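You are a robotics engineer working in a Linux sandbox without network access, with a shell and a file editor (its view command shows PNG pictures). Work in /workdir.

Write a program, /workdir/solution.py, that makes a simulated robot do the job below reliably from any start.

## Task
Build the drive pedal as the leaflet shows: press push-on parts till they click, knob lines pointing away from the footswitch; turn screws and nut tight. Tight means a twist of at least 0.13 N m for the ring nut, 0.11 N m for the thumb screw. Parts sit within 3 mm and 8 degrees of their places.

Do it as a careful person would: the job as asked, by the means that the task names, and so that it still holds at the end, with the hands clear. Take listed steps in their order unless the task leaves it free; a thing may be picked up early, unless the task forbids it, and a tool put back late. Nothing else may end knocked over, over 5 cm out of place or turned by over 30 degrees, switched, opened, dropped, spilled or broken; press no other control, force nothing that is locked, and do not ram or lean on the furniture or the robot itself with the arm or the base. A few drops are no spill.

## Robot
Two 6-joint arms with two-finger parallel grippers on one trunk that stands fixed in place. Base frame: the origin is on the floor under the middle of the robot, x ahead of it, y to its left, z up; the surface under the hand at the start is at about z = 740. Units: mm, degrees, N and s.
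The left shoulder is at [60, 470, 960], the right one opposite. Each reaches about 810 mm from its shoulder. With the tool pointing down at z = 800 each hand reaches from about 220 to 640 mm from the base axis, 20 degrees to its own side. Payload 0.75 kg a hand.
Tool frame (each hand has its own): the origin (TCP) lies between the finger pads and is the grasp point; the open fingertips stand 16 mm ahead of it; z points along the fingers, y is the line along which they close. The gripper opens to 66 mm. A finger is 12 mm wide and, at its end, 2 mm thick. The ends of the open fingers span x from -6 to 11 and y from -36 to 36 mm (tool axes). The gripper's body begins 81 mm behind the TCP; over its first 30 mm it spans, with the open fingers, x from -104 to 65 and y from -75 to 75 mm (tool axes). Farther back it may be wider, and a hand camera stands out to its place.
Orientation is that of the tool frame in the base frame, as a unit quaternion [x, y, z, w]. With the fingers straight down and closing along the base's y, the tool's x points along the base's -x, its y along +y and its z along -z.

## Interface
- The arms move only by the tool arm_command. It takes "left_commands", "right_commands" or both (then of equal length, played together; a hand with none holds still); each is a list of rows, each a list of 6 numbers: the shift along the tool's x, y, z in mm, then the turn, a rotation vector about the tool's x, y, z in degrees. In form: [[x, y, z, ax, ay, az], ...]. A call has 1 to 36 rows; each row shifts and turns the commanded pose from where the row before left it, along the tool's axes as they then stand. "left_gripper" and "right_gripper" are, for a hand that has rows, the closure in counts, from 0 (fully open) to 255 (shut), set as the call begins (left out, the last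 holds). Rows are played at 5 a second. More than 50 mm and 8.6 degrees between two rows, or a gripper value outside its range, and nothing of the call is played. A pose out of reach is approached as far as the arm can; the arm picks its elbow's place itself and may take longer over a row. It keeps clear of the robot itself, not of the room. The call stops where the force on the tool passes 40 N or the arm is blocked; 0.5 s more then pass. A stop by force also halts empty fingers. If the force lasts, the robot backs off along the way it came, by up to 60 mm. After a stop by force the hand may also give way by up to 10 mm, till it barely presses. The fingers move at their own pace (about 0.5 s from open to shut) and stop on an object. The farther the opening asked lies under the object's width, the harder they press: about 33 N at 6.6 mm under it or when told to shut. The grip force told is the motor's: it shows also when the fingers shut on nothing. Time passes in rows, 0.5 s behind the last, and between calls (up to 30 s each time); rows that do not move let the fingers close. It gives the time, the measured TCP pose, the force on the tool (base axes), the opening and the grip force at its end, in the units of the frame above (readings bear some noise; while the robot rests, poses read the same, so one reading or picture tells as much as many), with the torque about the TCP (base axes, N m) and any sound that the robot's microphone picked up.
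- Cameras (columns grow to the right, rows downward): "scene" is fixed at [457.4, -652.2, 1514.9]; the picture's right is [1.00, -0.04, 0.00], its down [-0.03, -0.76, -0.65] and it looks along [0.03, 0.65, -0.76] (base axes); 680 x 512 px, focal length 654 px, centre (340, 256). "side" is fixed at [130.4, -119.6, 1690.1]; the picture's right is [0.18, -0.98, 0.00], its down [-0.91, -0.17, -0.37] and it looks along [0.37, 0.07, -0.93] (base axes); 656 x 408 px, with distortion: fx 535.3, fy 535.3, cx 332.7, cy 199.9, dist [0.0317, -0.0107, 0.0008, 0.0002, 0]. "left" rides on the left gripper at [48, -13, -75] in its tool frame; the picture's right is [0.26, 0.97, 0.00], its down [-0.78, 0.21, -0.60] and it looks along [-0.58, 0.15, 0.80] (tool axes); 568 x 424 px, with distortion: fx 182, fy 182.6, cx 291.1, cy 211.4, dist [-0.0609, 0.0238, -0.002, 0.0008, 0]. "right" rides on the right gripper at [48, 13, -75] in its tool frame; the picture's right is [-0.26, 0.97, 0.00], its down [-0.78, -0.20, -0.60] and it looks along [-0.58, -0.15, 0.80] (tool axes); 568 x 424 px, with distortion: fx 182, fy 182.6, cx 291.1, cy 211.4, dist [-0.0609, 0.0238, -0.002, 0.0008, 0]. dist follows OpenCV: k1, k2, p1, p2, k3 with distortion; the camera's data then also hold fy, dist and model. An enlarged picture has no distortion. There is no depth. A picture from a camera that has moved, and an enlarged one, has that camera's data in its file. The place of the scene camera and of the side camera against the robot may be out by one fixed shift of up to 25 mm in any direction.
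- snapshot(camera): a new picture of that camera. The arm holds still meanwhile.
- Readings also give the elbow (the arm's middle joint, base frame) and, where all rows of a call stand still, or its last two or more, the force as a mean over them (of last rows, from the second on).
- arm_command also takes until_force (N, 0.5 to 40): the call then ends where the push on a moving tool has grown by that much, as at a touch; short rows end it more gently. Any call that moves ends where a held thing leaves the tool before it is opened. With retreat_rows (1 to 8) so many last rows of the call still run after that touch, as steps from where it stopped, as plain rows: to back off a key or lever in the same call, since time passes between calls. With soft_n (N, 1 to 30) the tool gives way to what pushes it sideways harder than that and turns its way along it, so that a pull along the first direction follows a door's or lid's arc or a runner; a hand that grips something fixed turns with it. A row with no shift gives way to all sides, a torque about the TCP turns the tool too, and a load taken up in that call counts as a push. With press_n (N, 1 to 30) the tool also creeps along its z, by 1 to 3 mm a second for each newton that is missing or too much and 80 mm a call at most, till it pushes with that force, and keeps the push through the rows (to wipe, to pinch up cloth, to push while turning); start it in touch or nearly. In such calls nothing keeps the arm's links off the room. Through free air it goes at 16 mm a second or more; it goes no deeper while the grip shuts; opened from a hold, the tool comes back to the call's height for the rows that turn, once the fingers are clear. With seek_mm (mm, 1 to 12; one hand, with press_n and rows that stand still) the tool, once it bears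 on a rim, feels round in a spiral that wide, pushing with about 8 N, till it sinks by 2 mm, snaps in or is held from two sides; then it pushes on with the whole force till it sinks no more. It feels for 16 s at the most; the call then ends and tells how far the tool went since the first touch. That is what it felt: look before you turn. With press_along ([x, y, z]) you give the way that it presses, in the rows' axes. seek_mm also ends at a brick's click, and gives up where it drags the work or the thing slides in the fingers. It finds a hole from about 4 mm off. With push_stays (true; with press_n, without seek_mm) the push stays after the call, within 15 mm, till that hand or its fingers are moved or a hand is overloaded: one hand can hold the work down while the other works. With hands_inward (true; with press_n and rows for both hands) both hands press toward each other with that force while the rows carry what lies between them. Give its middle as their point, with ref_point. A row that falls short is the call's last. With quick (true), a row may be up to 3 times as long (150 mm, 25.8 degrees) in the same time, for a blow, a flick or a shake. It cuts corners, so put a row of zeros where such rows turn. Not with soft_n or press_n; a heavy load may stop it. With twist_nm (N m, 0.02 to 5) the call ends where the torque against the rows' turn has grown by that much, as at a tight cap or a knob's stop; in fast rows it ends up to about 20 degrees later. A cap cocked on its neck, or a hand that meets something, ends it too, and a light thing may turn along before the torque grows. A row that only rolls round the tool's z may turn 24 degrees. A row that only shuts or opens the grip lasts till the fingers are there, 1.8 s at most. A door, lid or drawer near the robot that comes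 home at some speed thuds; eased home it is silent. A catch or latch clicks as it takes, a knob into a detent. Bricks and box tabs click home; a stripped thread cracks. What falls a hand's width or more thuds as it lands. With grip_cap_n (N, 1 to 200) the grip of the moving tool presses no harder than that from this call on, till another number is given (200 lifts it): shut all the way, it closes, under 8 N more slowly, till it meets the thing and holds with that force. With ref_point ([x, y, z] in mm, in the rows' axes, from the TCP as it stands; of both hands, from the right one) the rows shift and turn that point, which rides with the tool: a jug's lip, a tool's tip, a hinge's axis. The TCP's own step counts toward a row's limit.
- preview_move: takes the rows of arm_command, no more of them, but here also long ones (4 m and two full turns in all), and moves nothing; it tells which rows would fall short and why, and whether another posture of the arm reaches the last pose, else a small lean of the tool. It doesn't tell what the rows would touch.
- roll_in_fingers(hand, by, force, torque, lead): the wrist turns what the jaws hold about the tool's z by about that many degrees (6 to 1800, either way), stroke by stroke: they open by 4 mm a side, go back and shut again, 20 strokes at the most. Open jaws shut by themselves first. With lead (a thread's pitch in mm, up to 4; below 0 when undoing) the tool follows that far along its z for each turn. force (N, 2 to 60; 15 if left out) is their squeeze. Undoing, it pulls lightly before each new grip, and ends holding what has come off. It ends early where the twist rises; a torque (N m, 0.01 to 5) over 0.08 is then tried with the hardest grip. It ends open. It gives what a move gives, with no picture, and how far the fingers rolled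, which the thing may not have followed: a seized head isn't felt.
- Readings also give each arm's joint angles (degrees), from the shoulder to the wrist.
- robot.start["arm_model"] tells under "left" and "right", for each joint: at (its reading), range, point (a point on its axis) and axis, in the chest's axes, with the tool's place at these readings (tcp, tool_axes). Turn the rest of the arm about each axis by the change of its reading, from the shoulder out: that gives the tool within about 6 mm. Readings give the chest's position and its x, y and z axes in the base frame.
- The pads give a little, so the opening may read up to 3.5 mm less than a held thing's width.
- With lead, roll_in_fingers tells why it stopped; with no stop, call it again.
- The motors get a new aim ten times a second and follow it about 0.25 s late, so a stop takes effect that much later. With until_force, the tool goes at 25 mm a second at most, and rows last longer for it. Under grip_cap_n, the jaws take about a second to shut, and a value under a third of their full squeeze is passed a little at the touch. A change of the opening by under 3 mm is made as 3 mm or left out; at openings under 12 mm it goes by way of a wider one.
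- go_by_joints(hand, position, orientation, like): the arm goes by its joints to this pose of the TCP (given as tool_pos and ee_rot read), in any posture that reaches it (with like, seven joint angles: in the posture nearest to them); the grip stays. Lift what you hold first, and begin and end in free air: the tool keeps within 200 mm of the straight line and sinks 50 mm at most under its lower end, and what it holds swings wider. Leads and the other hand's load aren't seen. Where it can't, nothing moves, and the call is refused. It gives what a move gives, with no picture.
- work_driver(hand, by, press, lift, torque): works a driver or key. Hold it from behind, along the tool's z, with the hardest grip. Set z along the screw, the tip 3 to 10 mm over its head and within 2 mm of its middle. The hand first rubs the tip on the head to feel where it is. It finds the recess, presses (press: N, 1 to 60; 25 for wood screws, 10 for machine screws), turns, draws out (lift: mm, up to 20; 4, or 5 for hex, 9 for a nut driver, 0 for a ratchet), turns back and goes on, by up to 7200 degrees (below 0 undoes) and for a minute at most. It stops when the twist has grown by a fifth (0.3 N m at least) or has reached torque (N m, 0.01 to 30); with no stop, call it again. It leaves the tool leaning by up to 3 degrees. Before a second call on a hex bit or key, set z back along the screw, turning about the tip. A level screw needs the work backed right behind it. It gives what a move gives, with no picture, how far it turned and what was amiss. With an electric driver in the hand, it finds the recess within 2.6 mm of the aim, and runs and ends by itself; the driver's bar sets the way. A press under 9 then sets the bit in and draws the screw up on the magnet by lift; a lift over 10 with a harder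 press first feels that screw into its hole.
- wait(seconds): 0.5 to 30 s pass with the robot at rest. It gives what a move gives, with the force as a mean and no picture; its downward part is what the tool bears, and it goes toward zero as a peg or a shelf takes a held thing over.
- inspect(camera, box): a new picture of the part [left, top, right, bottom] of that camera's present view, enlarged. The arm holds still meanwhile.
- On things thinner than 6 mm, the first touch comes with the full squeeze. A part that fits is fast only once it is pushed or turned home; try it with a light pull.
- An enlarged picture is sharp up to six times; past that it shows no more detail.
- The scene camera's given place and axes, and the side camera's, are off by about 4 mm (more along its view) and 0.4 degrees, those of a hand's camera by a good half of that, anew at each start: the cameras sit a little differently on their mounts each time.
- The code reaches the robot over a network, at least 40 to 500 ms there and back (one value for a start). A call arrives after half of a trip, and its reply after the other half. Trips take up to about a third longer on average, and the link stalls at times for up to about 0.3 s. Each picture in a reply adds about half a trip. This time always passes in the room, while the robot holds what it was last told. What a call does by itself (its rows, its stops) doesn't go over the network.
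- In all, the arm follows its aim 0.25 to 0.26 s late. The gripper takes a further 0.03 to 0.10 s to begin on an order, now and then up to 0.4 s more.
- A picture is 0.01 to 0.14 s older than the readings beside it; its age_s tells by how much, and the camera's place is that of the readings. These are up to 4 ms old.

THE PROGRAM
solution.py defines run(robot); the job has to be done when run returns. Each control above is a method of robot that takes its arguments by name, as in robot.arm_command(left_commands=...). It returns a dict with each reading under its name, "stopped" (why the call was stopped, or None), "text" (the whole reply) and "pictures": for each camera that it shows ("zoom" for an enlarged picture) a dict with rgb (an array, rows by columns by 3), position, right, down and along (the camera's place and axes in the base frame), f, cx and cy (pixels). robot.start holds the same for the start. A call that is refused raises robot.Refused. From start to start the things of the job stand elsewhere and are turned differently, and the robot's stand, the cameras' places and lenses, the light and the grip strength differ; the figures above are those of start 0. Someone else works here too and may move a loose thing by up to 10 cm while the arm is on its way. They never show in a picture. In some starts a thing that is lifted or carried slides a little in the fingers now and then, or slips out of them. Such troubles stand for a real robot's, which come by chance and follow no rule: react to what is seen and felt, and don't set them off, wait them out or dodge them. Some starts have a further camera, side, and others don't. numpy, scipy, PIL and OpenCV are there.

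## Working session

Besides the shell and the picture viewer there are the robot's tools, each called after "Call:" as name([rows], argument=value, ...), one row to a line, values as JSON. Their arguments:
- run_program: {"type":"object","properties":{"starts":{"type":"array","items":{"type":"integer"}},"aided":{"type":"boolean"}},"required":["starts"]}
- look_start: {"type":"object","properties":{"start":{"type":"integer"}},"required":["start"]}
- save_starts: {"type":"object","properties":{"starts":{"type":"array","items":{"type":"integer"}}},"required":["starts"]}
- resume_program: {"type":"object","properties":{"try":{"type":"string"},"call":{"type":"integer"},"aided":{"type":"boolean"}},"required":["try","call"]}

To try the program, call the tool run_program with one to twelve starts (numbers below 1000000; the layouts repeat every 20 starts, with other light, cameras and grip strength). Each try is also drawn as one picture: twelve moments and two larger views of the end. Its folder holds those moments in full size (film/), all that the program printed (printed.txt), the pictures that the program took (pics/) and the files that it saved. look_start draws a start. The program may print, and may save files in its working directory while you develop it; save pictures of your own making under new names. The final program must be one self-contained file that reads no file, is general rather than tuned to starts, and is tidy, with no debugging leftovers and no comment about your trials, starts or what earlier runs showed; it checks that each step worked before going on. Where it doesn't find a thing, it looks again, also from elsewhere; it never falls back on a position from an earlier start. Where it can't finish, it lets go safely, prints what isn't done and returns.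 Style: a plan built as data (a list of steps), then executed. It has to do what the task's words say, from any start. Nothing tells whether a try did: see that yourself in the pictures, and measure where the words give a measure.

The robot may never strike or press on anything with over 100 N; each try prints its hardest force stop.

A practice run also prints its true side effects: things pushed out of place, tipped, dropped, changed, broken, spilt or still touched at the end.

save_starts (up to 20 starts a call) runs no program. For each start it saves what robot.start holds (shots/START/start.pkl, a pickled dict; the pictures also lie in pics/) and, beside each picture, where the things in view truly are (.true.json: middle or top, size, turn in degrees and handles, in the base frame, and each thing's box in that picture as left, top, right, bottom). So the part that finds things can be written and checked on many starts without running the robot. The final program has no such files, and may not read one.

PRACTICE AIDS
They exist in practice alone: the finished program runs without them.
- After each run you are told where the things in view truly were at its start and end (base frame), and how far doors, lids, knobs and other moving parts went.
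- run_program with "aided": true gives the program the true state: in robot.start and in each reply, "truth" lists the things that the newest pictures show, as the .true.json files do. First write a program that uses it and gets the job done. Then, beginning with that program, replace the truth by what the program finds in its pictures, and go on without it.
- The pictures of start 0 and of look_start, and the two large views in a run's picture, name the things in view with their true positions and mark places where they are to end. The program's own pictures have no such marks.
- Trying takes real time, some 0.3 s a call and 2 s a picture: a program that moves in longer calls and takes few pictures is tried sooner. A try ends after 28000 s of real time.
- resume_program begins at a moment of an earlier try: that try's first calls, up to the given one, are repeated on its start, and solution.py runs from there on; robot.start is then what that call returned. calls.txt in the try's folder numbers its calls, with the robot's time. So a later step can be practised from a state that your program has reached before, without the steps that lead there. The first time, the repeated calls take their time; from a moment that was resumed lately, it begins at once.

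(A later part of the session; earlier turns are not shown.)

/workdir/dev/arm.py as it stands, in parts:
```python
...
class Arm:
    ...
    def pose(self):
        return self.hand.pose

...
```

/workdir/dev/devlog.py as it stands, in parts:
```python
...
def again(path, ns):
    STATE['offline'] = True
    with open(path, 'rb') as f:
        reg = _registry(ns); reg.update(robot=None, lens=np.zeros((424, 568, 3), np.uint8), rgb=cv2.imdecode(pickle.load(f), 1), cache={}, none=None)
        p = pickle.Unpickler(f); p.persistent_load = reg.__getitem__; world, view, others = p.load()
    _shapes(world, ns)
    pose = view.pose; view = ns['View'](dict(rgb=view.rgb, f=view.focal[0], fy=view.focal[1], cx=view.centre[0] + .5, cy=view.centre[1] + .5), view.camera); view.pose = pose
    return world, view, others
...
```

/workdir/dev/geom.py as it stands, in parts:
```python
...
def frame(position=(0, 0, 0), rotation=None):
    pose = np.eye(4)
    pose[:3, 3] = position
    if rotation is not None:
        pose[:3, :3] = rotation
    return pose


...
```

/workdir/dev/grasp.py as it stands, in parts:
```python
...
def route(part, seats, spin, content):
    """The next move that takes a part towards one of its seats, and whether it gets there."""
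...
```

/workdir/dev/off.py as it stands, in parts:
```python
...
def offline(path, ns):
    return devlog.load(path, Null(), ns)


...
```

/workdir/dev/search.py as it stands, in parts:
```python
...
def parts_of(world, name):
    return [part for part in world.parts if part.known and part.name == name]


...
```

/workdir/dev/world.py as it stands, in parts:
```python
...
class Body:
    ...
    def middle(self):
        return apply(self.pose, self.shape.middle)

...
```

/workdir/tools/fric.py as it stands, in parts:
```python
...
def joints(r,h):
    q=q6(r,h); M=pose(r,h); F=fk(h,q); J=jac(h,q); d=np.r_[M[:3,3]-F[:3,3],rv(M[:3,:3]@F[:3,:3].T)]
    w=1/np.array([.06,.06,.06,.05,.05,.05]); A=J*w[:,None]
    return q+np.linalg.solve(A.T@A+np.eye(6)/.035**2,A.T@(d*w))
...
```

```bash
cd /workdir; cat dev/shape.py; cat dev/off.py tools/bundle.py tools/sheet.py; ls runs | tail -20; ls start0 start0/pics
```

```text
from geom import *  # DEV


# ---------------------------------------------------------------- shapes

VIEWPOINTS = sphere(400)


class Shape:
    """A rigid thing as the edges that a camera sees of it and the solids that it is made of."""

    def __init__(self, spacing=2.0):
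        self.spacing = spacing
        self.points, self.tangents = np.zeros((0, 3)), np.zeros((0, 3))
        self.mantles = np.zeros((0, 5))
        self.rods, self.blocks, self.hulls = np.zeros((0, 5)), np.zeros((0, 6)), []
        self.low, self.high = np.full(3, np.inf), np.full(3, -np.inf)
        self.sketches = {}
        self.tags, self.mtags, self.tag = [], [], ''  # DEV

    @property
    def middle(self):
        return (self.low + self.high) / 2

    @property
    def reach(self):
        return norm(self.high - self.low) / 2

    def include(self, corners):
        self.low, self.high = np.min([self.low, *corners], 0), np.max([self.high, *corners], 0)
        return self

    def edge(self, points, tangents):
        self.points = np.vstack([self.points, points])
        self.tangents = np.vstack([self.tangents, np.broadcast_to(tangents, points.shape)])
        self.tags += [self.tag] * len(points)  # DEV
        return self

    def line(self, a, b):
        a, b = np.array(a, float), np.array(b, float)
        self.tag = f'line {a.round(1).tolist()} {b.round(1).tolist()}'  # DEV
        count = max(2, int(norm(b - a) / self.spacing))
        return self.edge(a + np.outer((np.arange(count) + 0.5) / count, b - a), unit(b - a))

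    def circle(self, x, y, z, radius):
        self.tag = f'circle {x},{y},{z},{radius}'  # DEV
        angles = np.linspace(0, 2 * np.pi, int(np.clip(radius * 9 / self.spacing, 14, 64)), endpoint=False)
        c, s = np.cos(angles), np.sin(angles)
        return self.edge(np.c_[x + radius * c, y + radius * s, z + 0 * c], np.c_[-s, c, 0 * c])

    def core(self, x, y, radius, low, high):
        """An upright cylinder that shows no edges."""
        self.rods = np.vstack([self.rods, [x, y, radius, low, high]])
        return self.include([(x - radius, y - radius, low), (x + radius, y + radius, high)])

    def rod(self, x, y, radius, low, high, bevel=0.0, foot=True, top=True):
        """An upright cylinder with a bevelled top."""
        count = max(2, int((high - low - bevel) / (0.7 * self.spacing)))
        levels = low + (np.arange(count) + 0.5) / count * (high - low - bevel)
        self.mantles = np.vstack([self.mantles] + [[x, y, z, radius, side] for z in levels for side in (1, -1)])
        self.mtags += [f'mantle {x},{y},{low}-{high},{radius}'] * (2 * count)  # DEV
        self.core(x, y, radius, low, high - bevel)
        if foot:
            self.circle(x, y, low, radius)
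        if top:
            self.circle(x, y, high - bevel, radius)
        if top and bevel:
            self.circle(x, y, high, radius - bevel).core(x, y, radius - bevel, low, high)
        return self

    def box(self, x0, x1, y0, y1, low, high):
        """A box that shows no edges."""
        self.blocks = np.vstack([self.blocks, [x0, y0, low, x1, y1, high]])
        return self.include([(x0, y0, low), (x1, y1, high)])

    def block(self, x0, x1, y0, y1, low, high, corner=0.0, foot=True):
        """A box whose upright edges are rounded."""
        for z in (low, high) if foot else (high,):
            for y in (y0, y1) if x1 - x0 > 3 else ():
                self.line((x0 + corner, y, z), (x1 - corner, y, z))
            for x in (x0, x1) if y1 - y0 > 3 else ():
                self.line((x, y0 + corner, z), (x, y1 - corner, z))
        return self.box(x0, x1, y0, y1, low, high)

    def hull(self, corners):
        """A convex solid that shows no edges."""
        self.hulls.append(np.unique(ConvexHull(corners).equations.round(6), axis=0))
        return self.include(corners)

    def outline(self, eye):
        """The edge points that the eye sees, the cylinders' sides among them, and their directions."""
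        towards = eye[:2] - self.mantles[:, :2]
        distance = np.linalg.norm(towards, axis=1) + 1e-9
        radius, side = self.mantles[:, 3], self.mantles[:, 4]
        angle = np.arctan2(towards[:, 1], towards[:, 0]) + side * np.arccos(np.minimum(radius / distance, 1))
        sides = self.mantles[:, :3] + np.c_[radius * np.cos(angle), radius * np.sin(angle), 0 * angle]
        points = np.vstack([self.points, sides])
        tangents = np.vstack([self.tangents, np.tile(EZ, (len(sides), 1))])
        across = np.linalg.norm(np.cross(tangents, unit(eye - points)), axis=1)
        seen = ~self.hides(points, eye) & (across > (np.arange(len(points)) * 0.618034) % 1)
        self.seen = np.flatnonzero(seen)  # DEV
        return points[seen], tangents[seen]

    def sketch(self, viewpoint, count=72):
        """A fixed number of outline points and directions, as seen from one of the standard viewpoints."""
        if viewpoint not in self.sketches:
            points, tangents = self.outline(self.middle + 250 * VIEWPOINTS[viewpoint])
            chosen = np.linspace(0, len(points) - 1, count).astype(int)
            self.sketches[viewpoint] = np.stack([points[chosen], tangents[chosen]])
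        return self.sketches[viewpoint]

    def skin(self, spacing, grow=0.0):
        """Points all over the boxes and cylinders."""
        points = []
        for box in self.blocks:
            low, high = box[:3] - grow, box[3:] + grow
            inside = grid(*[np.linspace(a, b, int((b - a) / spacing) + 2) for a, b in zip(low, high)])
            points.append(inside[((inside == low) | (inside == high)).any(1)])
        for x, y, radius, low, high in self.rods:
            z, angle = grid(np.linspace(low, high, int((high - low) / spacing) + 2), np.arange(0, 6.28, spacing / radius)).T
            points.append(np.c_[x + (radius + grow) * np.cos(angle), y + (radius + grow) * np.sin(angle), z])
        return np.vstack(points)

    def top_at(self, x, y):
        """The height of the highest box or cylinder over that place."""
        boxes = self.blocks[(self.blocks[:, :2] < (x, y)).all(1) & (self.blocks[:, 3:5] > (x, y)).all(1), 5]
        rods = self.rods[np.hypot(self.rods[:, 0] - x, self.rods[:, 1] - y) < self.rods[:, 2], 4]
        return max([*boxes, *rods], default=-np.inf)

    def hides(self, points, eye, grow=-0.15):
        """Which of the points lie behind one of the solids."""
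        ray = eye - points
        ray = np.where(np.abs(ray) < 1e-9, 1e-9, ray)
        hidden = np.zeros(len(points), bool)
        a, b = (self.low - grow - points) / ray, (self.high + grow - points) / ray
        near = np.maximum(np.minimum(a, b).max(1), 0) < np.minimum(np.maximum(a, b).min(1), 1)
        points, ray = points[near], ray[near]
        if len(self.blocks) and len(points):
            a = (self.blocks[None, :, :3] - grow - points[:, None]) / ray[:, None]
            b = (self.blocks[None, :, 3:] + grow - points[:, None]) / ray[:, None]
            enter, leave = np.minimum(a, b).max(2), np.maximum(a, b).min(2)
            hidden[near] |= (np.maximum(enter, 0) < np.minimum(leave, 1)).any(1)
        if len(self.rods) and len(points):
            x, y = points[:, :1] - self.rods[:, 0], points[:, 1:2] - self.rods[:, 1]
            flat = (ray[:, :2] ** 2).sum(1, keepdims=True)
            middle = -(x * ray[:, :1] + y * ray[:, 1:2]) / flat
            half = np.sqrt(np.maximum(middle ** 2 - (x * x + y * y - (self.rods[:, 2] + grow) ** 2) / flat, 0))
            a = (self.rods[:, 3] - grow - points[:, 2:]) / ray[:, 2:]
            b = (self.rods[:, 4] + grow - points[:, 2:]) / ray[:, 2:]
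            enter = np.maximum(np.maximum(middle - half, np.minimum(a, b)), 0)
            hidden[near] |= (enter < np.minimum(np.minimum(middle + half, np.maximum(a, b)), 1)).any(1)
        for planes in self.hulls if len(points) else ():
            slope = ray @ planes[:, :3].T + 1.7e-11
            cut = (grow - planes[:, 3] - points @ planes[:, :3].T) / slope
            hidden[near] |= np.where(slope < 0, cut, 0).max(1).clip(0) < np.where(slope > 0, cut, 1).min(1).clip(None, 1)
        return hidden

    def clearance(self, points, limit):
        """How far the nearest of the points is from the solids, up to the limit."""
        points = points[((points > self.low - limit) & (points < self.high + limit)).all(1)]
        nearest = limit
        if len(points) and len(self.blocks):
            gaps = np.maximum(self.blocks[:, :3] - points[:, None], points[:, None] - self.blocks[:, 3:])
            nearest = min(nearest, gaps.max(2).min())
        if len(points) and len(self.rods):
            aside = np.hypot(points[:, :1] - self.rods[:, 0], points[:, 1:2] - self.rods[:, 1]) - self.rods[:, 2]
            above = np.maximum(self.rods[:, 3] - points[:, 2:], points[:, 2:] - self.rods[:, 4])
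            nearest = min(nearest, np.maximum(aside, above).min())
        for planes in self.hulls if len(points) else ():
            nearest = min(nearest, (points @ planes[:, :3].T + planes[:, 3]).max(1).min())
        return nearest
"""Development only: load a saved world offline."""
import sys; sys.path.insert(0,'/workdir/dev')
import devlog
class Null:
    start={}; Refused=Exception
def offline(path, ns):
    return devlog.load(path, Null(), ns)


def view_of(w, ns, run, n, side=1, gap=None):
    """The View of picture n of a run, with the arm set to the readings that the picture's file implies."""
    import json, cv2, numpy as np
    arm = w.arms[side]
    d = json.load(open(f'/workdir/runs/{run}/pics/{n:03d}_zoom.json'))
    d['rgb'] = np.ascontiguousarray(cv2.imread(f'/workdir/runs/{run}/pics/{n:03d}_zoom.png')[..., ::-1])
    if not hasattr(arm, 'nominal'):
        start = json.load(open(f'/workdir/start0/pics/000_{arm.side}.json'))
        s = 1 if side else -1
        arm.nominal = ns['inverse'](ns['TIP']) @ ns['camera_pose'](dict(position=[48, 13 * s, -75], right=[-0.2588 * s, 0.9659, 0], down=[-0.776, -0.208 * s, -0.596], along=[-0.5757, -0.1543 * s, 0.803]))
    arm.joints.reading = ns['postures'](arm.shoulder, ns['camera_pose'](d) @ ns['inverse'](arm.nominal))
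    arm.joints.correct(np.zeros(6))
    arm.hand.loosen([1.0, 0.3])
    return ns['View'](d, arm.camera)
import sys; sys.path.insert(0,'/workdir/tools')
from handfit import *
import handfit
np.set_printoptions(suppress=True,precision=2,linewidth=200)
O=pickle.load(open('/tmp/hand.pkl','rb'))
Vs=[]
for (tag,h,p,r,c),o in zip(L,O):
    v=View(p,o[1]); v.h=h; Vs.append(v)
n=len(Vs); piv=np.array([365,-39,760.]); N=6*n+18+6
for reach in (8,6,5,4,3,3,3,3):
    blocks=[]
    for i,v in enumerate(Vs):
        for k,(s,P) in enumerate(th):
            p,t=visible_edges(v,s,P,th); X=apply(P,p); m=~mask(v.h,v.project(X)); X=X[m]
            if len(X)<5: continue
            u,nn=image_normals(v,X,t[m]@P[:3,:3].T); J=edge_slopes(v,X,nn,piv)
            idx=list(range(6*i,6*i+6)); JJ=[-J]
            if k: idx+=list(range(6*n+6*k-6,6*n+6*k)); JJ.append(J)
            j=6*n+18+3*(v.h=='left'); idx+=[j,j+1,j+2]; JJ.append(np.c_[((u-v.centre)*nn).sum(1)/100,nn])
            blocks.append((idx,np.hstack(JJ))+edge_candidates(v,u,nn,reach))
    x=np.zeros(N)
    for sg in np.geomspace(reach/2,max(reach/5,.7),5):
        H=np.eye(N)*.1; b=np.zeros(N); Q=[]
        for idx,J,pl,st in blocks:
            g,w,top=match(J@x[idx],pl,st,sg); H[np.ix_(idx,idx)]+=J.T@(J*w[:,None]); b[idx]+=J.T@(w*g); Q.append(top)
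        x+=np.linalg.solve(H,b)
    def C(d): return frame(piv+d[:3],turn(d[3:]))@frame(-piv)
    for i,v in enumerate(Vs):
        v.pose=C(x[6*i:6*i+6])@v.pose; j=6*n+18+3*(v.h=='left'); v.focal=v.focal*(1+x[j]/100); v.centre=v.centre+x[j+1:j+3]
    for k in (1,2,3): th[k]=(th[k][0],C(x[6*n+6*k-6:6*n+6*k])@th[k][1])
    print(np.concatenate(Q).mean(),x[-6:])
for k in (1,2,3): print(difference(inverse(M)@th[k][1],np.eye(4)))
for i in (0,30): print(Vs[i].focal/L[i][2]['f'],Vs[i].centre-[L[i][2]['cx']-.5,L[i][2]['cy']-.5])
Cv=np.linalg.inv(H)
pickle.dump([(v.h,v.pose,v.told,Cv[6*i:6*i+6,6*i:6*i+6],l[3],l[4]) for i,(v,l) in enumerate(zip(Vs,L))],open('/tmp/hand2.pkl','wb'))
sheet([draw(Vs[i],th) for i in (3,25,27,1)],'/workdir/view/s.png',2)
import cv2,glob,numpy as np,sys
def sheet(fs,out,cols=3,w=None,label=True):
    ims=[]
    for f in fs:
        i=cv2.imread(f) if isinstance(f,str) else f.copy()
        if w: i=cv2.resize(i,(w,int(i.shape[0]*w/i.shape[1])),interpolation=cv2.INTER_AREA if w<i.shape[1] else cv2.INTER_CUBIC)
        if label and isinstance(f,str): cv2.putText(i,f.split('/')[-1][:-4],(4,16),0,0.5,(0,255,255),1)
        ims.append(i)
    H=max(i.shape[0] for i in ims); W=max(i.shape[1] for i in ims)
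    rows=(len(ims)+cols-1)//cols
    m=np.zeros((rows*H,cols*W,3),np.uint8)
    for k,i in enumerate(ims):
        m[k//cols*H:k//cols*H+i.shape[0],k%cols*W:k%cols*W+i.shape[1]]=i
    cv2.imwrite(out,m)
if __name__=='__main__':
    cols=int(sys.argv[1]); w=int(sys.argv[2])
    sheet(sys.argv[3:],'/workdir/view/s.png',cols,w or None)
026_start0
027_start0
028_start0
029_start0
030_start0
031_start0
032_start0
033_start0
033_start2
033_start5
034_start20
034_start26
034_start31
034_start33
035_start0
035_start11
035_start6
036_start0
036_start11
036_start6
start0:
pics

start0/pics:
000_left.json
000_left.png
000_right.json
000_right.png
000_scene.json
000_scene.png
000_side.json
000_side.png
```

View /workdir/start0/pics/000_scene.png

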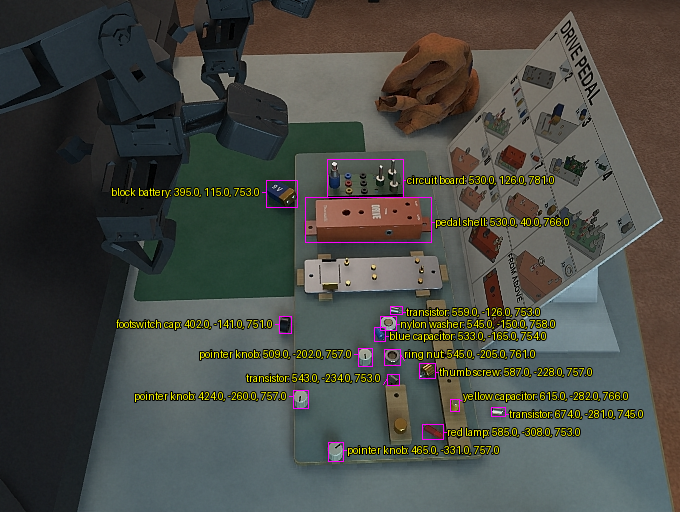

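```bash
cd /workdir; grep -v '\] v[0-9]' runs/036_start11/log.txt | awk -F'[c ]' '$2>=274 && $2<=400' | cut -c1-170 | head -70
```

```text
[c277 t799 r896] direct transistor inf
[c277 t799 r909] by stopover 5.21
[c280 t824 r923] at grip transistor [ 0.4  -0.04  1.1   0.03 -0.06 -0.24] cost 5.21 z [1. 0. 0.] [-0.01  0.01 -1.  ] [0. 0. 4.]
[c281 t826 r924] gap 7.60 9
[c283 t829 r927] in hand [-0.02  0.06  0.   -0.01 -0.99  0.42]
[c285 t837 r934] in hand [-0.02  0.03 -0.06  0.    0.25  0.  ]
[c286 t841 r937] set down [-0.29 -0.54 -0.08 -0.08 -0.04  0.14]
[c292 t855 r947] direct transistor 4.04
[c298 t874 r959] at grip transistor [ 0.34  0.15  0.81  0.04 -0.    0.02] cost 4.04 z [ 0.77  0.   -0.64] [-0.01  0.65 -0.76] [0.77 0.   5.36]
[c299 t876 r960] gap 7.50 9
[c301 t879 r963] in hand [-0.53 -0.    0.11  0.02 -0.83 -0.02]
[c304 t891 r976] in hand [ 0.22  0.03  0.01  0.1   0.12 -0.11]
[c307 t896 r982] in hand [-0.07 -0.   -0.02  0.   -0.1  -0.  ]
[c307 t896 r982] lined up [-0.19 -0.62 -0.14 -0.16  0.21  0.11]
[c315 t912 r1007] in hand [-0.04 -0.02  0.01  0.02  0.01 -0.02]
[c315 t912 r1007] lined up [ 0.95  0.57  0.47  0.17 -0.06 -0.14]
[c323 t926 r1030] TROUBLE the transistor has slipped
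[c335 t969 r1069] direct transistor 4.25
[c338 t983 r1077] at grip transistor [-0.34 -0.65  0.57 -0.15 -0.13  0.  ] cost 4.25 z [ 0.77  0.   -0.64] [-0.    0.64 -0.77] [0. 0. 6.]
[c339 t984 r1078] gap 7.60 9
[c341 t987 r1081] in hand [-0.47  0.15  0.4  -0.37 -1.09  0.42]
[c344 t1001 r1093] in hand [ 0.19 -0.1  -0.1  -0.15  0.4   0.17]
[c349 t1011 r1100] in hand [-0.01  0.05  0.09 -0.01 -0.06  0.01]
[c349 t1011 r1100] lined up [ 0.23  0.29 -0.27 -0.3  -0.04  0.13]
[c350 t1014 r1105] enter 4.60 2.23 [-0.32  0.57  2.23 -0.27  0.02  0.31] F [-5 -2  3] model [-5 -3 14]
[c351 t1016 r1111] enter 4.60 1.54 [ 0.11  0.52  1.54 -0.05 -0.11  0.32] F [-2 -3  9] model [-7 -4 16]
[c352 t1018 r1118] push 4 1.43 [ 0.27  0.54  1.43  0.01 -0.24  0.29] F [-2 -4 13] model [-9 -4 19]
[c353 t1020 r1125]   ! arm_command None ['heard: snap']
[c353 t1020 r1125]   new keys {'heard': 'snap'}
[c353 t1020 r1125] push 8 0.32 [ 0.33  0.35  0.32 -0.11 -0.4   0.16] F [-4 -5 16] model [-10  -4  20]
[c354 t1022 r1132] push 12 -0.12 [ 0.44  0.42 -0.12 -0.28 -0.37 -0.  ] F [-6 -4 20] model [-9 -3 21]
[c355 t1025 r1139] push 16 -1.68 [ 0.79  0.49 -1.68 -0.68 -0.79  0.03] F [-7 -3 24] model [-11  -3  26]
[c356 t1027 r1147] push 20 -1.92 [ 0.96  0.55 -1.92 -0.83 -0.67 -0.18] F [-9 -5 31] model [-12  -4  33]
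[c357 t1029 r1155] push 24 -2.11 [ 1.12  0.66 -2.11 -0.79 -0.79 -0.28] F [-8 -5 37] model [-16  -5  39]
[c358 t1030 r1161]   ! arm_command stopped in row 3 (right hand): the force on the tool passed its limit at 48 N (the readings are from after the stop); the commanded pos
[c358 t1030 r1161]   new keys {'stops so far': '1, the hardest at 48 N', 'stopped in row 3 (right hand)': 'the force on the tool passed its limit at 48 N (the readings ar
[c358 t1030 r1161] TROUBLE the arm was stopped (stopped in row 3 (right hand): the force on the tool passed its limit at 48 N (the readings are from after the stop); the 
[c359 t1032 r1167]   ! arm_command None ['heard: snap']
[c364 t1053 r1202]   ! arm_command None ['heard: pop']
[c384 t1116 r1268] direct transistor 3.94
[c389 t1133 r1281] at grip transistor [-0.14  0.08  0.36  0.21 -0.   -0.06] cost 3.94 z [ 0.77  0.   -0.64] [-0.01  0.65 -0.76] [0.77 0.   5.36]
[c390 t1135 r1282] gap 7.60 9
[c392 t1138 r1285] in hand [-0.54 -0.04  0.07  0.03 -1.03 -0.04]
[c395 t1151 r1297] in hand [-0.09 -0.04  0.19  0.05 -0.03 -0.05]
```

```bash
cd /workdir; grep -E '^\[c(30[0-9]|31[0-9]|32[0-5]) ' runs/036_start11/log.txt | cut -c1-150
```

```text
[c301 t879 r963] v114 r transistor:0.61/3.0 chi 3
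[c301 t879 r963] in hand [-0.53 -0.    0.11  0.02 -0.83 -0.02]
[c304 t891 r976] v115 r mat:0.69/0.6 transistor:0.57/2.0 chi 6
[c304 t891 r976] in hand [ 0.22  0.03  0.01  0.1   0.12 -0.11]
[c307 t896 r982] v116 r board:0.47/0.4 transistor:0.60/0.2 chi 6
[c307 t896 r982] in hand [-0.07 -0.   -0.02  0.   -0.1  -0.  ]
[c307 t896 r982] lined up [-0.19 -0.62 -0.14 -0.16  0.21  0.11]
[c315 t912 r1007] v117 r board:0.53/0.2 transistor:0.68/0.6 chi 3
[c315 t912 r1007] in hand [-0.04 -0.02  0.01  0.02  0.01 -0.02]
[c315 t912 r1007] lined up [ 0.95  0.57  0.47  0.17 -0.06 -0.14]
[c323 t926 r1030] v118 r mat:0.63/0.5 board:0.45/0.2 chi 5
[c323 t926 r1030] v119 r mat:0.67/0.3 board:0.45/0.1 chi 2
[c323 t926 r1030] TROUBLE the transistor has slipped
```

```bash
cd /workdir; python3 tools/sheet.py 2 600 runs/036_start11/v011{6,7,8,9}.jpg
```

```text
(no output)
```

View /workdir/view/s.png

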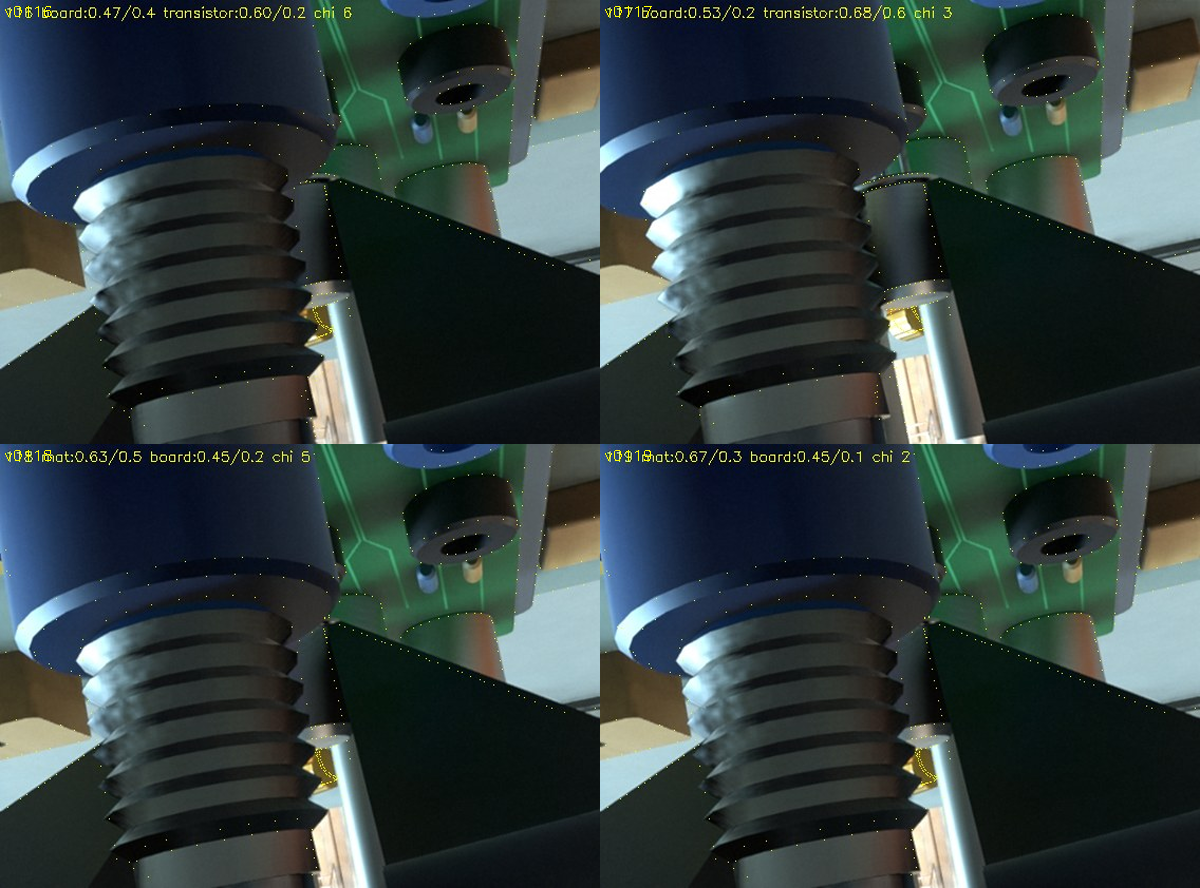

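```bash
cd /workdir; awk -F'[c ]' '$2>=268 && $2<=312' runs/036_start0/log.txt | cut -c1-170 | head -50; echo; awk -F'[c ]' '$2>=345 && $2<=350' runs/036_start6/log.txt | cut -c1-200 | head; grep -n '^ *349' runs/036_start6/calls.txt | cut -c1-300
```

```text
[c272 t759 r838] v111 l mat:0.78/0.3 plate:0.73/0.3 battery:0.80/0.0 chi 6
[c272 t759 r838] in hand [-0.   -0.01  0.01  0.01  0.01 -0.01]
[c272 t759 r838] lined up [ 0.05  0.18  0.3  -0.25  0.02  0.13]
[c273 t762 r840] enter 13 12.79 [-0.24  0.27 12.79 -0.24 -0.18 -0.18] F [-7 12  3] model [-28  59  14]
[c274 t764 r842] enter 13 10.36 [ 0.65  1.24 10.36  0.09 -0.38 -0.15] F [-4  9  2] model [-24  47  15]
[c275 t766 r844] sink 3 5.61 [-0.31  1.84  5.61  0.27 -0.18 -0.2 ] F [-5 11  4] model [-26  51  17]
[c276 t768 r849] sink 3 5.70 [-0.01  0.79  5.7   0.09 -0.07 -0.14] F [-5 12  8] model [-24  47  20]
[c278 t769 r854] v112 l mat:0.78/0.1 plate:0.76/0.3 battery:0.82/0.4 chi 3
[c278 t769 r854] in hand [-0.07  0.03  0.07  0.07  0.16  0.03]
[c278 t769 r854] down [-0.57  0.13  5.24  0.1   0.21 -0.22]
[c281 t775 r862] v113 l mat:0.77/0.3 plate:0.73/0.3 chi 2
[c281 t775 r862] END battery [-0.57  0.13  5.24  0.1   0.21 -0.22]
[c281 t775 r862] SAVED s0 call 281
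[c281 t775 r862] STEP 1 board
[c283 t781 r866] v114 l mat:0.98/0.7 shell:0.94/0.7 board:0.67/0.7 chi 3
[c285 t786 r870] v115 l mat:0.72/0.6 plate:0.68/0.8 shell:0.87/0.7 board:0.70/0.5 chi 9
[c285 t786 r870] direct board 4.79
[c288 t801 r879] v116 r mat:0.94/0.7 shell:0.86/0.7 board:0.65/0.8 chi 6
[c295 t815 r910] at grip board [ 2.9   5.86 16.14  1.41 -0.18 -0.25] cost 4.79 z [-0.32  0.56 -0.77] [-0.36  0.55 -0.75] [-50.61   2.78  12.17]
[c296 t817 r915] gap 10.30 18
[c298 t822 r921] TROUBLE the fingers did not get the board
[c303 t837 r930] v117 l mat:0.98/0.7 shell:0.93/0.6 board:0.69/4.3 chi 23
[c305 t843 r934] v118 l mat:0.96/0.4 shell:0.90/0.2 board:0.69/0.4 chi 5
[c305 t843 r934] direct board inf
[c305 t843 r938] by stopover 34.98
[c307 t851 r943] v119 l mat:0.92/0.5 shell:0.92/0.5 board:0.61/0.4 chi 6
[c308 t854 r944] at grip board [ 0.03 -0.51  0.36 -0.1  -0.01 -0.24] cost 34.98 z [ 0.  0. -1.] [ 0. -0. -1.] [-49.   0.  11.]
[c309 t856 r947] gap 16.80 18
[c311 t859 r952] v120 l mat:0.92/0.1 shell:0.94/0.3 board:0.61/0.5 chi 8
[c311 t859 r952] in hand [-0.3   0.22 -0.08  0.09 -0.27 -0.52]

[c346 t1039 r1091] v137 r mat:0.94/0.9 battery:0.75/2.0 chi 30
[c346 t1039 r1091] direct battery 0.07
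[c348 t1046 r1095] v138 r battery:0.58/0.7 chi 2
[c349 t1048 r1096]   new keys {'right hand out of reach, approached as far as the arm can': "row 3 (row 3: the arm would meet the robot's body; short by 7.0 mm and 0.0 degre"}
[c349 t1048 r1096] TROUBLE the arm was stopped (out of reach)
349:349 1048.0 s arm_command
```

```bash
cd /workdir; ls runs/036_start0 | grep -v -E '^[vk][0-9]' ; ls runs/036_start0/film; python3 - <<'E'
import sys; sys.path.insert(0,'dev')
import build as M, devlog, numpy as np
for run,k in (('036_start0','k0116'),('036_start6','k0138')):
    w,v,o=devlog.again(f'runs/{run}/{k}.pkl',vars(M))
    a=w.arms[1]; print(run,a.pose.round(2),a.q.round(1),'part',o[0].pose[:3,3].round(1),'mat',w.mat.pose[:3,3].round(1))
    print('wrist',a.joints.points[5].round(),'elbow',a.joints.points[2].round())
E
python3 tools/sheet.py 2 600 runs/036_start0/v011{6,7}.jpg
```

```text
calls.txt
film
film.png
found.state
log.txt
near.state
pics
printed.txt
s0.state
solution.py
00_0s.png
01_38s.png
02_96s.png
03_149s.png
04_221s.png
05_379s.png
06_540s.png
07_851s.png
08_999s.png
09_1176s.png
10_1451s.png
11_1661s.png
036_start0 [[  0.44  -0.83  -0.35 319.57]
 [ -0.64  -0.56   0.53  14.  ]
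 [ -0.64  -0.    -0.77 789.68]
 [  0.     0.     0.     1.  ]] [  48.8   45.1   80.    47.2   54.4 -103.1] part [367.5  15.  757.5] mat [ 380.4 -171.3  748.8]
wrist [394. -97. 957.] elbow [ 230. -280. 1129.]
036_start6 [[ -1.     0.     0.04 208.39]
 [  0.01   1.     0.01  55.45]
 [ -0.04   0.01  -1.   773.72]
 [  0.     0.     0.     1.  ]] [75.7 50.1 63.6 -4.5 63.3 75.6] part [212.5  57.8 747.4] mat [ 371.1 -157.2  749.1]
wrist [204.  53. 988.] elbow [ 131. -212. 1108.]
```

View /workdir/view/s.png

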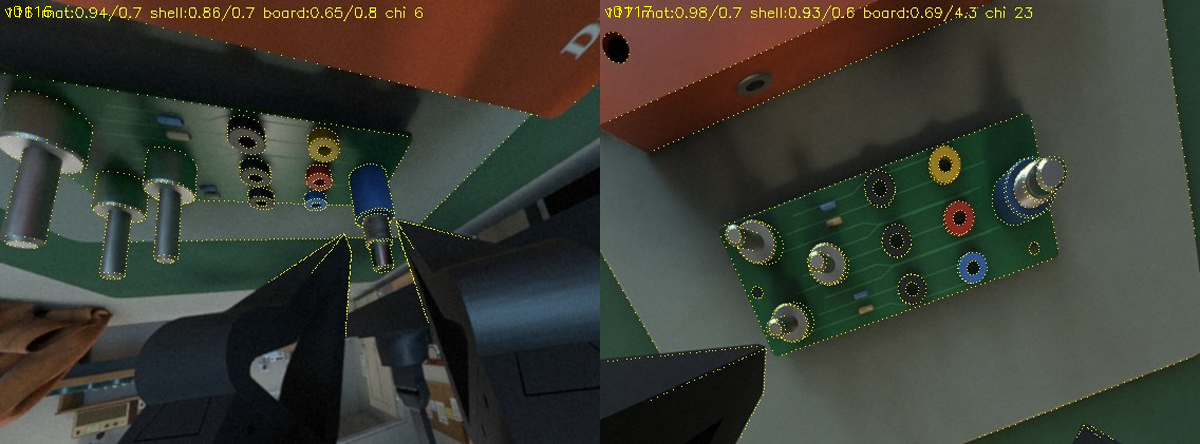

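```bash
cd /workdir; cat > /tmp/p.py <<'E'
import sys,time; sys.path.insert(0,'/workdir/dev')
import build as M, devlog, off, numpy as np, cProfile, pstats, os
from build import *
os.chdir('/tmp')
w=off.offline('/workdir/runs/036_start11/s1.state',vars(M))
for p in w.parts: print(p.name,p.known,p.fitted,p.middle.round(),p.pose[:3,2].round(1))
board=parts_of(w,'board')[0]
ts=parts_of(w,'transistor')
pr=cProfile.Profile(); pr.enable()
for part in ts:
    t=time.process_time()
    m,f=route(part,[board.pose@frame((-1,0,7))],True,6); print(m.cost,f,time.process_time()-t)
pr.disable(); pstats.Stats(pr).sort_stats('cumtime').print_stats(16)
E
python3 /tmp/p.py 2>&1 | cut -c1-150 | grep -v '^$'
```

```text
shell True False [382. -78. 766.] [-0. -0.  1.]
board True True [ 399. -177.  787.] [ 0. -0.  1.]
battery True True [ 322. -181.  764.] [-0. -0.  1.]
screw True False [ 679. -212.  744.] [-0.6  0.8 -0. ]
lamp True False [ 477. -435.  772.] [ 0. -0.  1.]
nut True False [ 403. -321.  759.] [ 0.  -0.2  1. ]
knob True False [ 295. -429.  755.] [-0.  0.  1.]
knob True False [ 302. -338.  758.] [-0. -0.  1.]
washer True False [ 402. -267.  757.] [-0. -0.  1.]
blue capacitor True False [ 686. -260.  745.] [ 0.3  1.  -0. ]
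knob True False [ 339. -379.  758.] [0. 0. 1.]
cap True False [ 282. -284.  755.] [ 0. -0.  1.]
screw True False [ 431. -396.  758.] [-0.7 -0.7  0. ]
transistor True False [ 451. -393.  756.] [-0.1  1.  -0.1]
yellow capacitor True False [ 474. -398.  769.] [-0.  0.  1.]
transistor True False [ 658. -147.  747.] [ 1.   0.1 -0. ]
transistor True False [ 444. -235.  754.] [ 0.9 -0.5 -0. ]
6.188484966827158 False 19.69432682
11.071406779096838 False 13.110773489000003
4.449497537741639 False 16.551731222
         13319182 function calls (12613649 primitive calls) in 49.366 seconds
   Ordered by: cumulative time
   List reduced from 186 to 16 due to restriction <16>
   ncalls  tottime  percall  cumtime  percall filename:lineno(function)
        3    0.002    0.001   49.366   16.455 /workdir/dev/grasp.py:161(route)
       78    0.001    0.000   47.453    0.608 /workdir/dev/grasp.py:111(cheapest)
      156    0.118    0.001   45.966    0.295 /workdir/dev/grasp.py:97(plan_move)
    11756    0.120    0.000   44.843    0.004 /workdir/dev/grasp.py:87(checked)
    10726    0.051    0.000   44.714    0.004 /workdir/dev/grasp.py:61(tightness)
    15034    0.096    0.000   44.660    0.003 /workdir/dev/grasp.py:63(room)
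    15034    0.075    0.000   44.389    0.003 /workdir/dev/motion.py:46(hand_clearance)
    15106    1.965    0.000   42.860    0.003 /workdir/dev/motion.py:37(clearance)
      216    0.003    0.000   36.594    0.169 /workdir/dev/grasp.py:171(<genexpr>)
    83580   10.723    0.000   22.432    0.000 /workdir/dev/shape.py:158(clearance)
   209580   15.773    0.000   15.773    0.000 {method 'reduce' of 'numpy.ufunc' objects}
    42956    0.053    0.000    8.107    0.000 {method 'max' of 'numpy.ndarray' objects}
   793601    6.656    0.000    6.863    0.000 /workdir/dev/geom.py:54(apply)
   694732    0.783    0.000    5.899    0.000 /workdir/dev/world.py:37(middle)
        9    0.004    0.000    5.814    0.646 /workdir/dev/grasp.py:173(<genexpr>)
```

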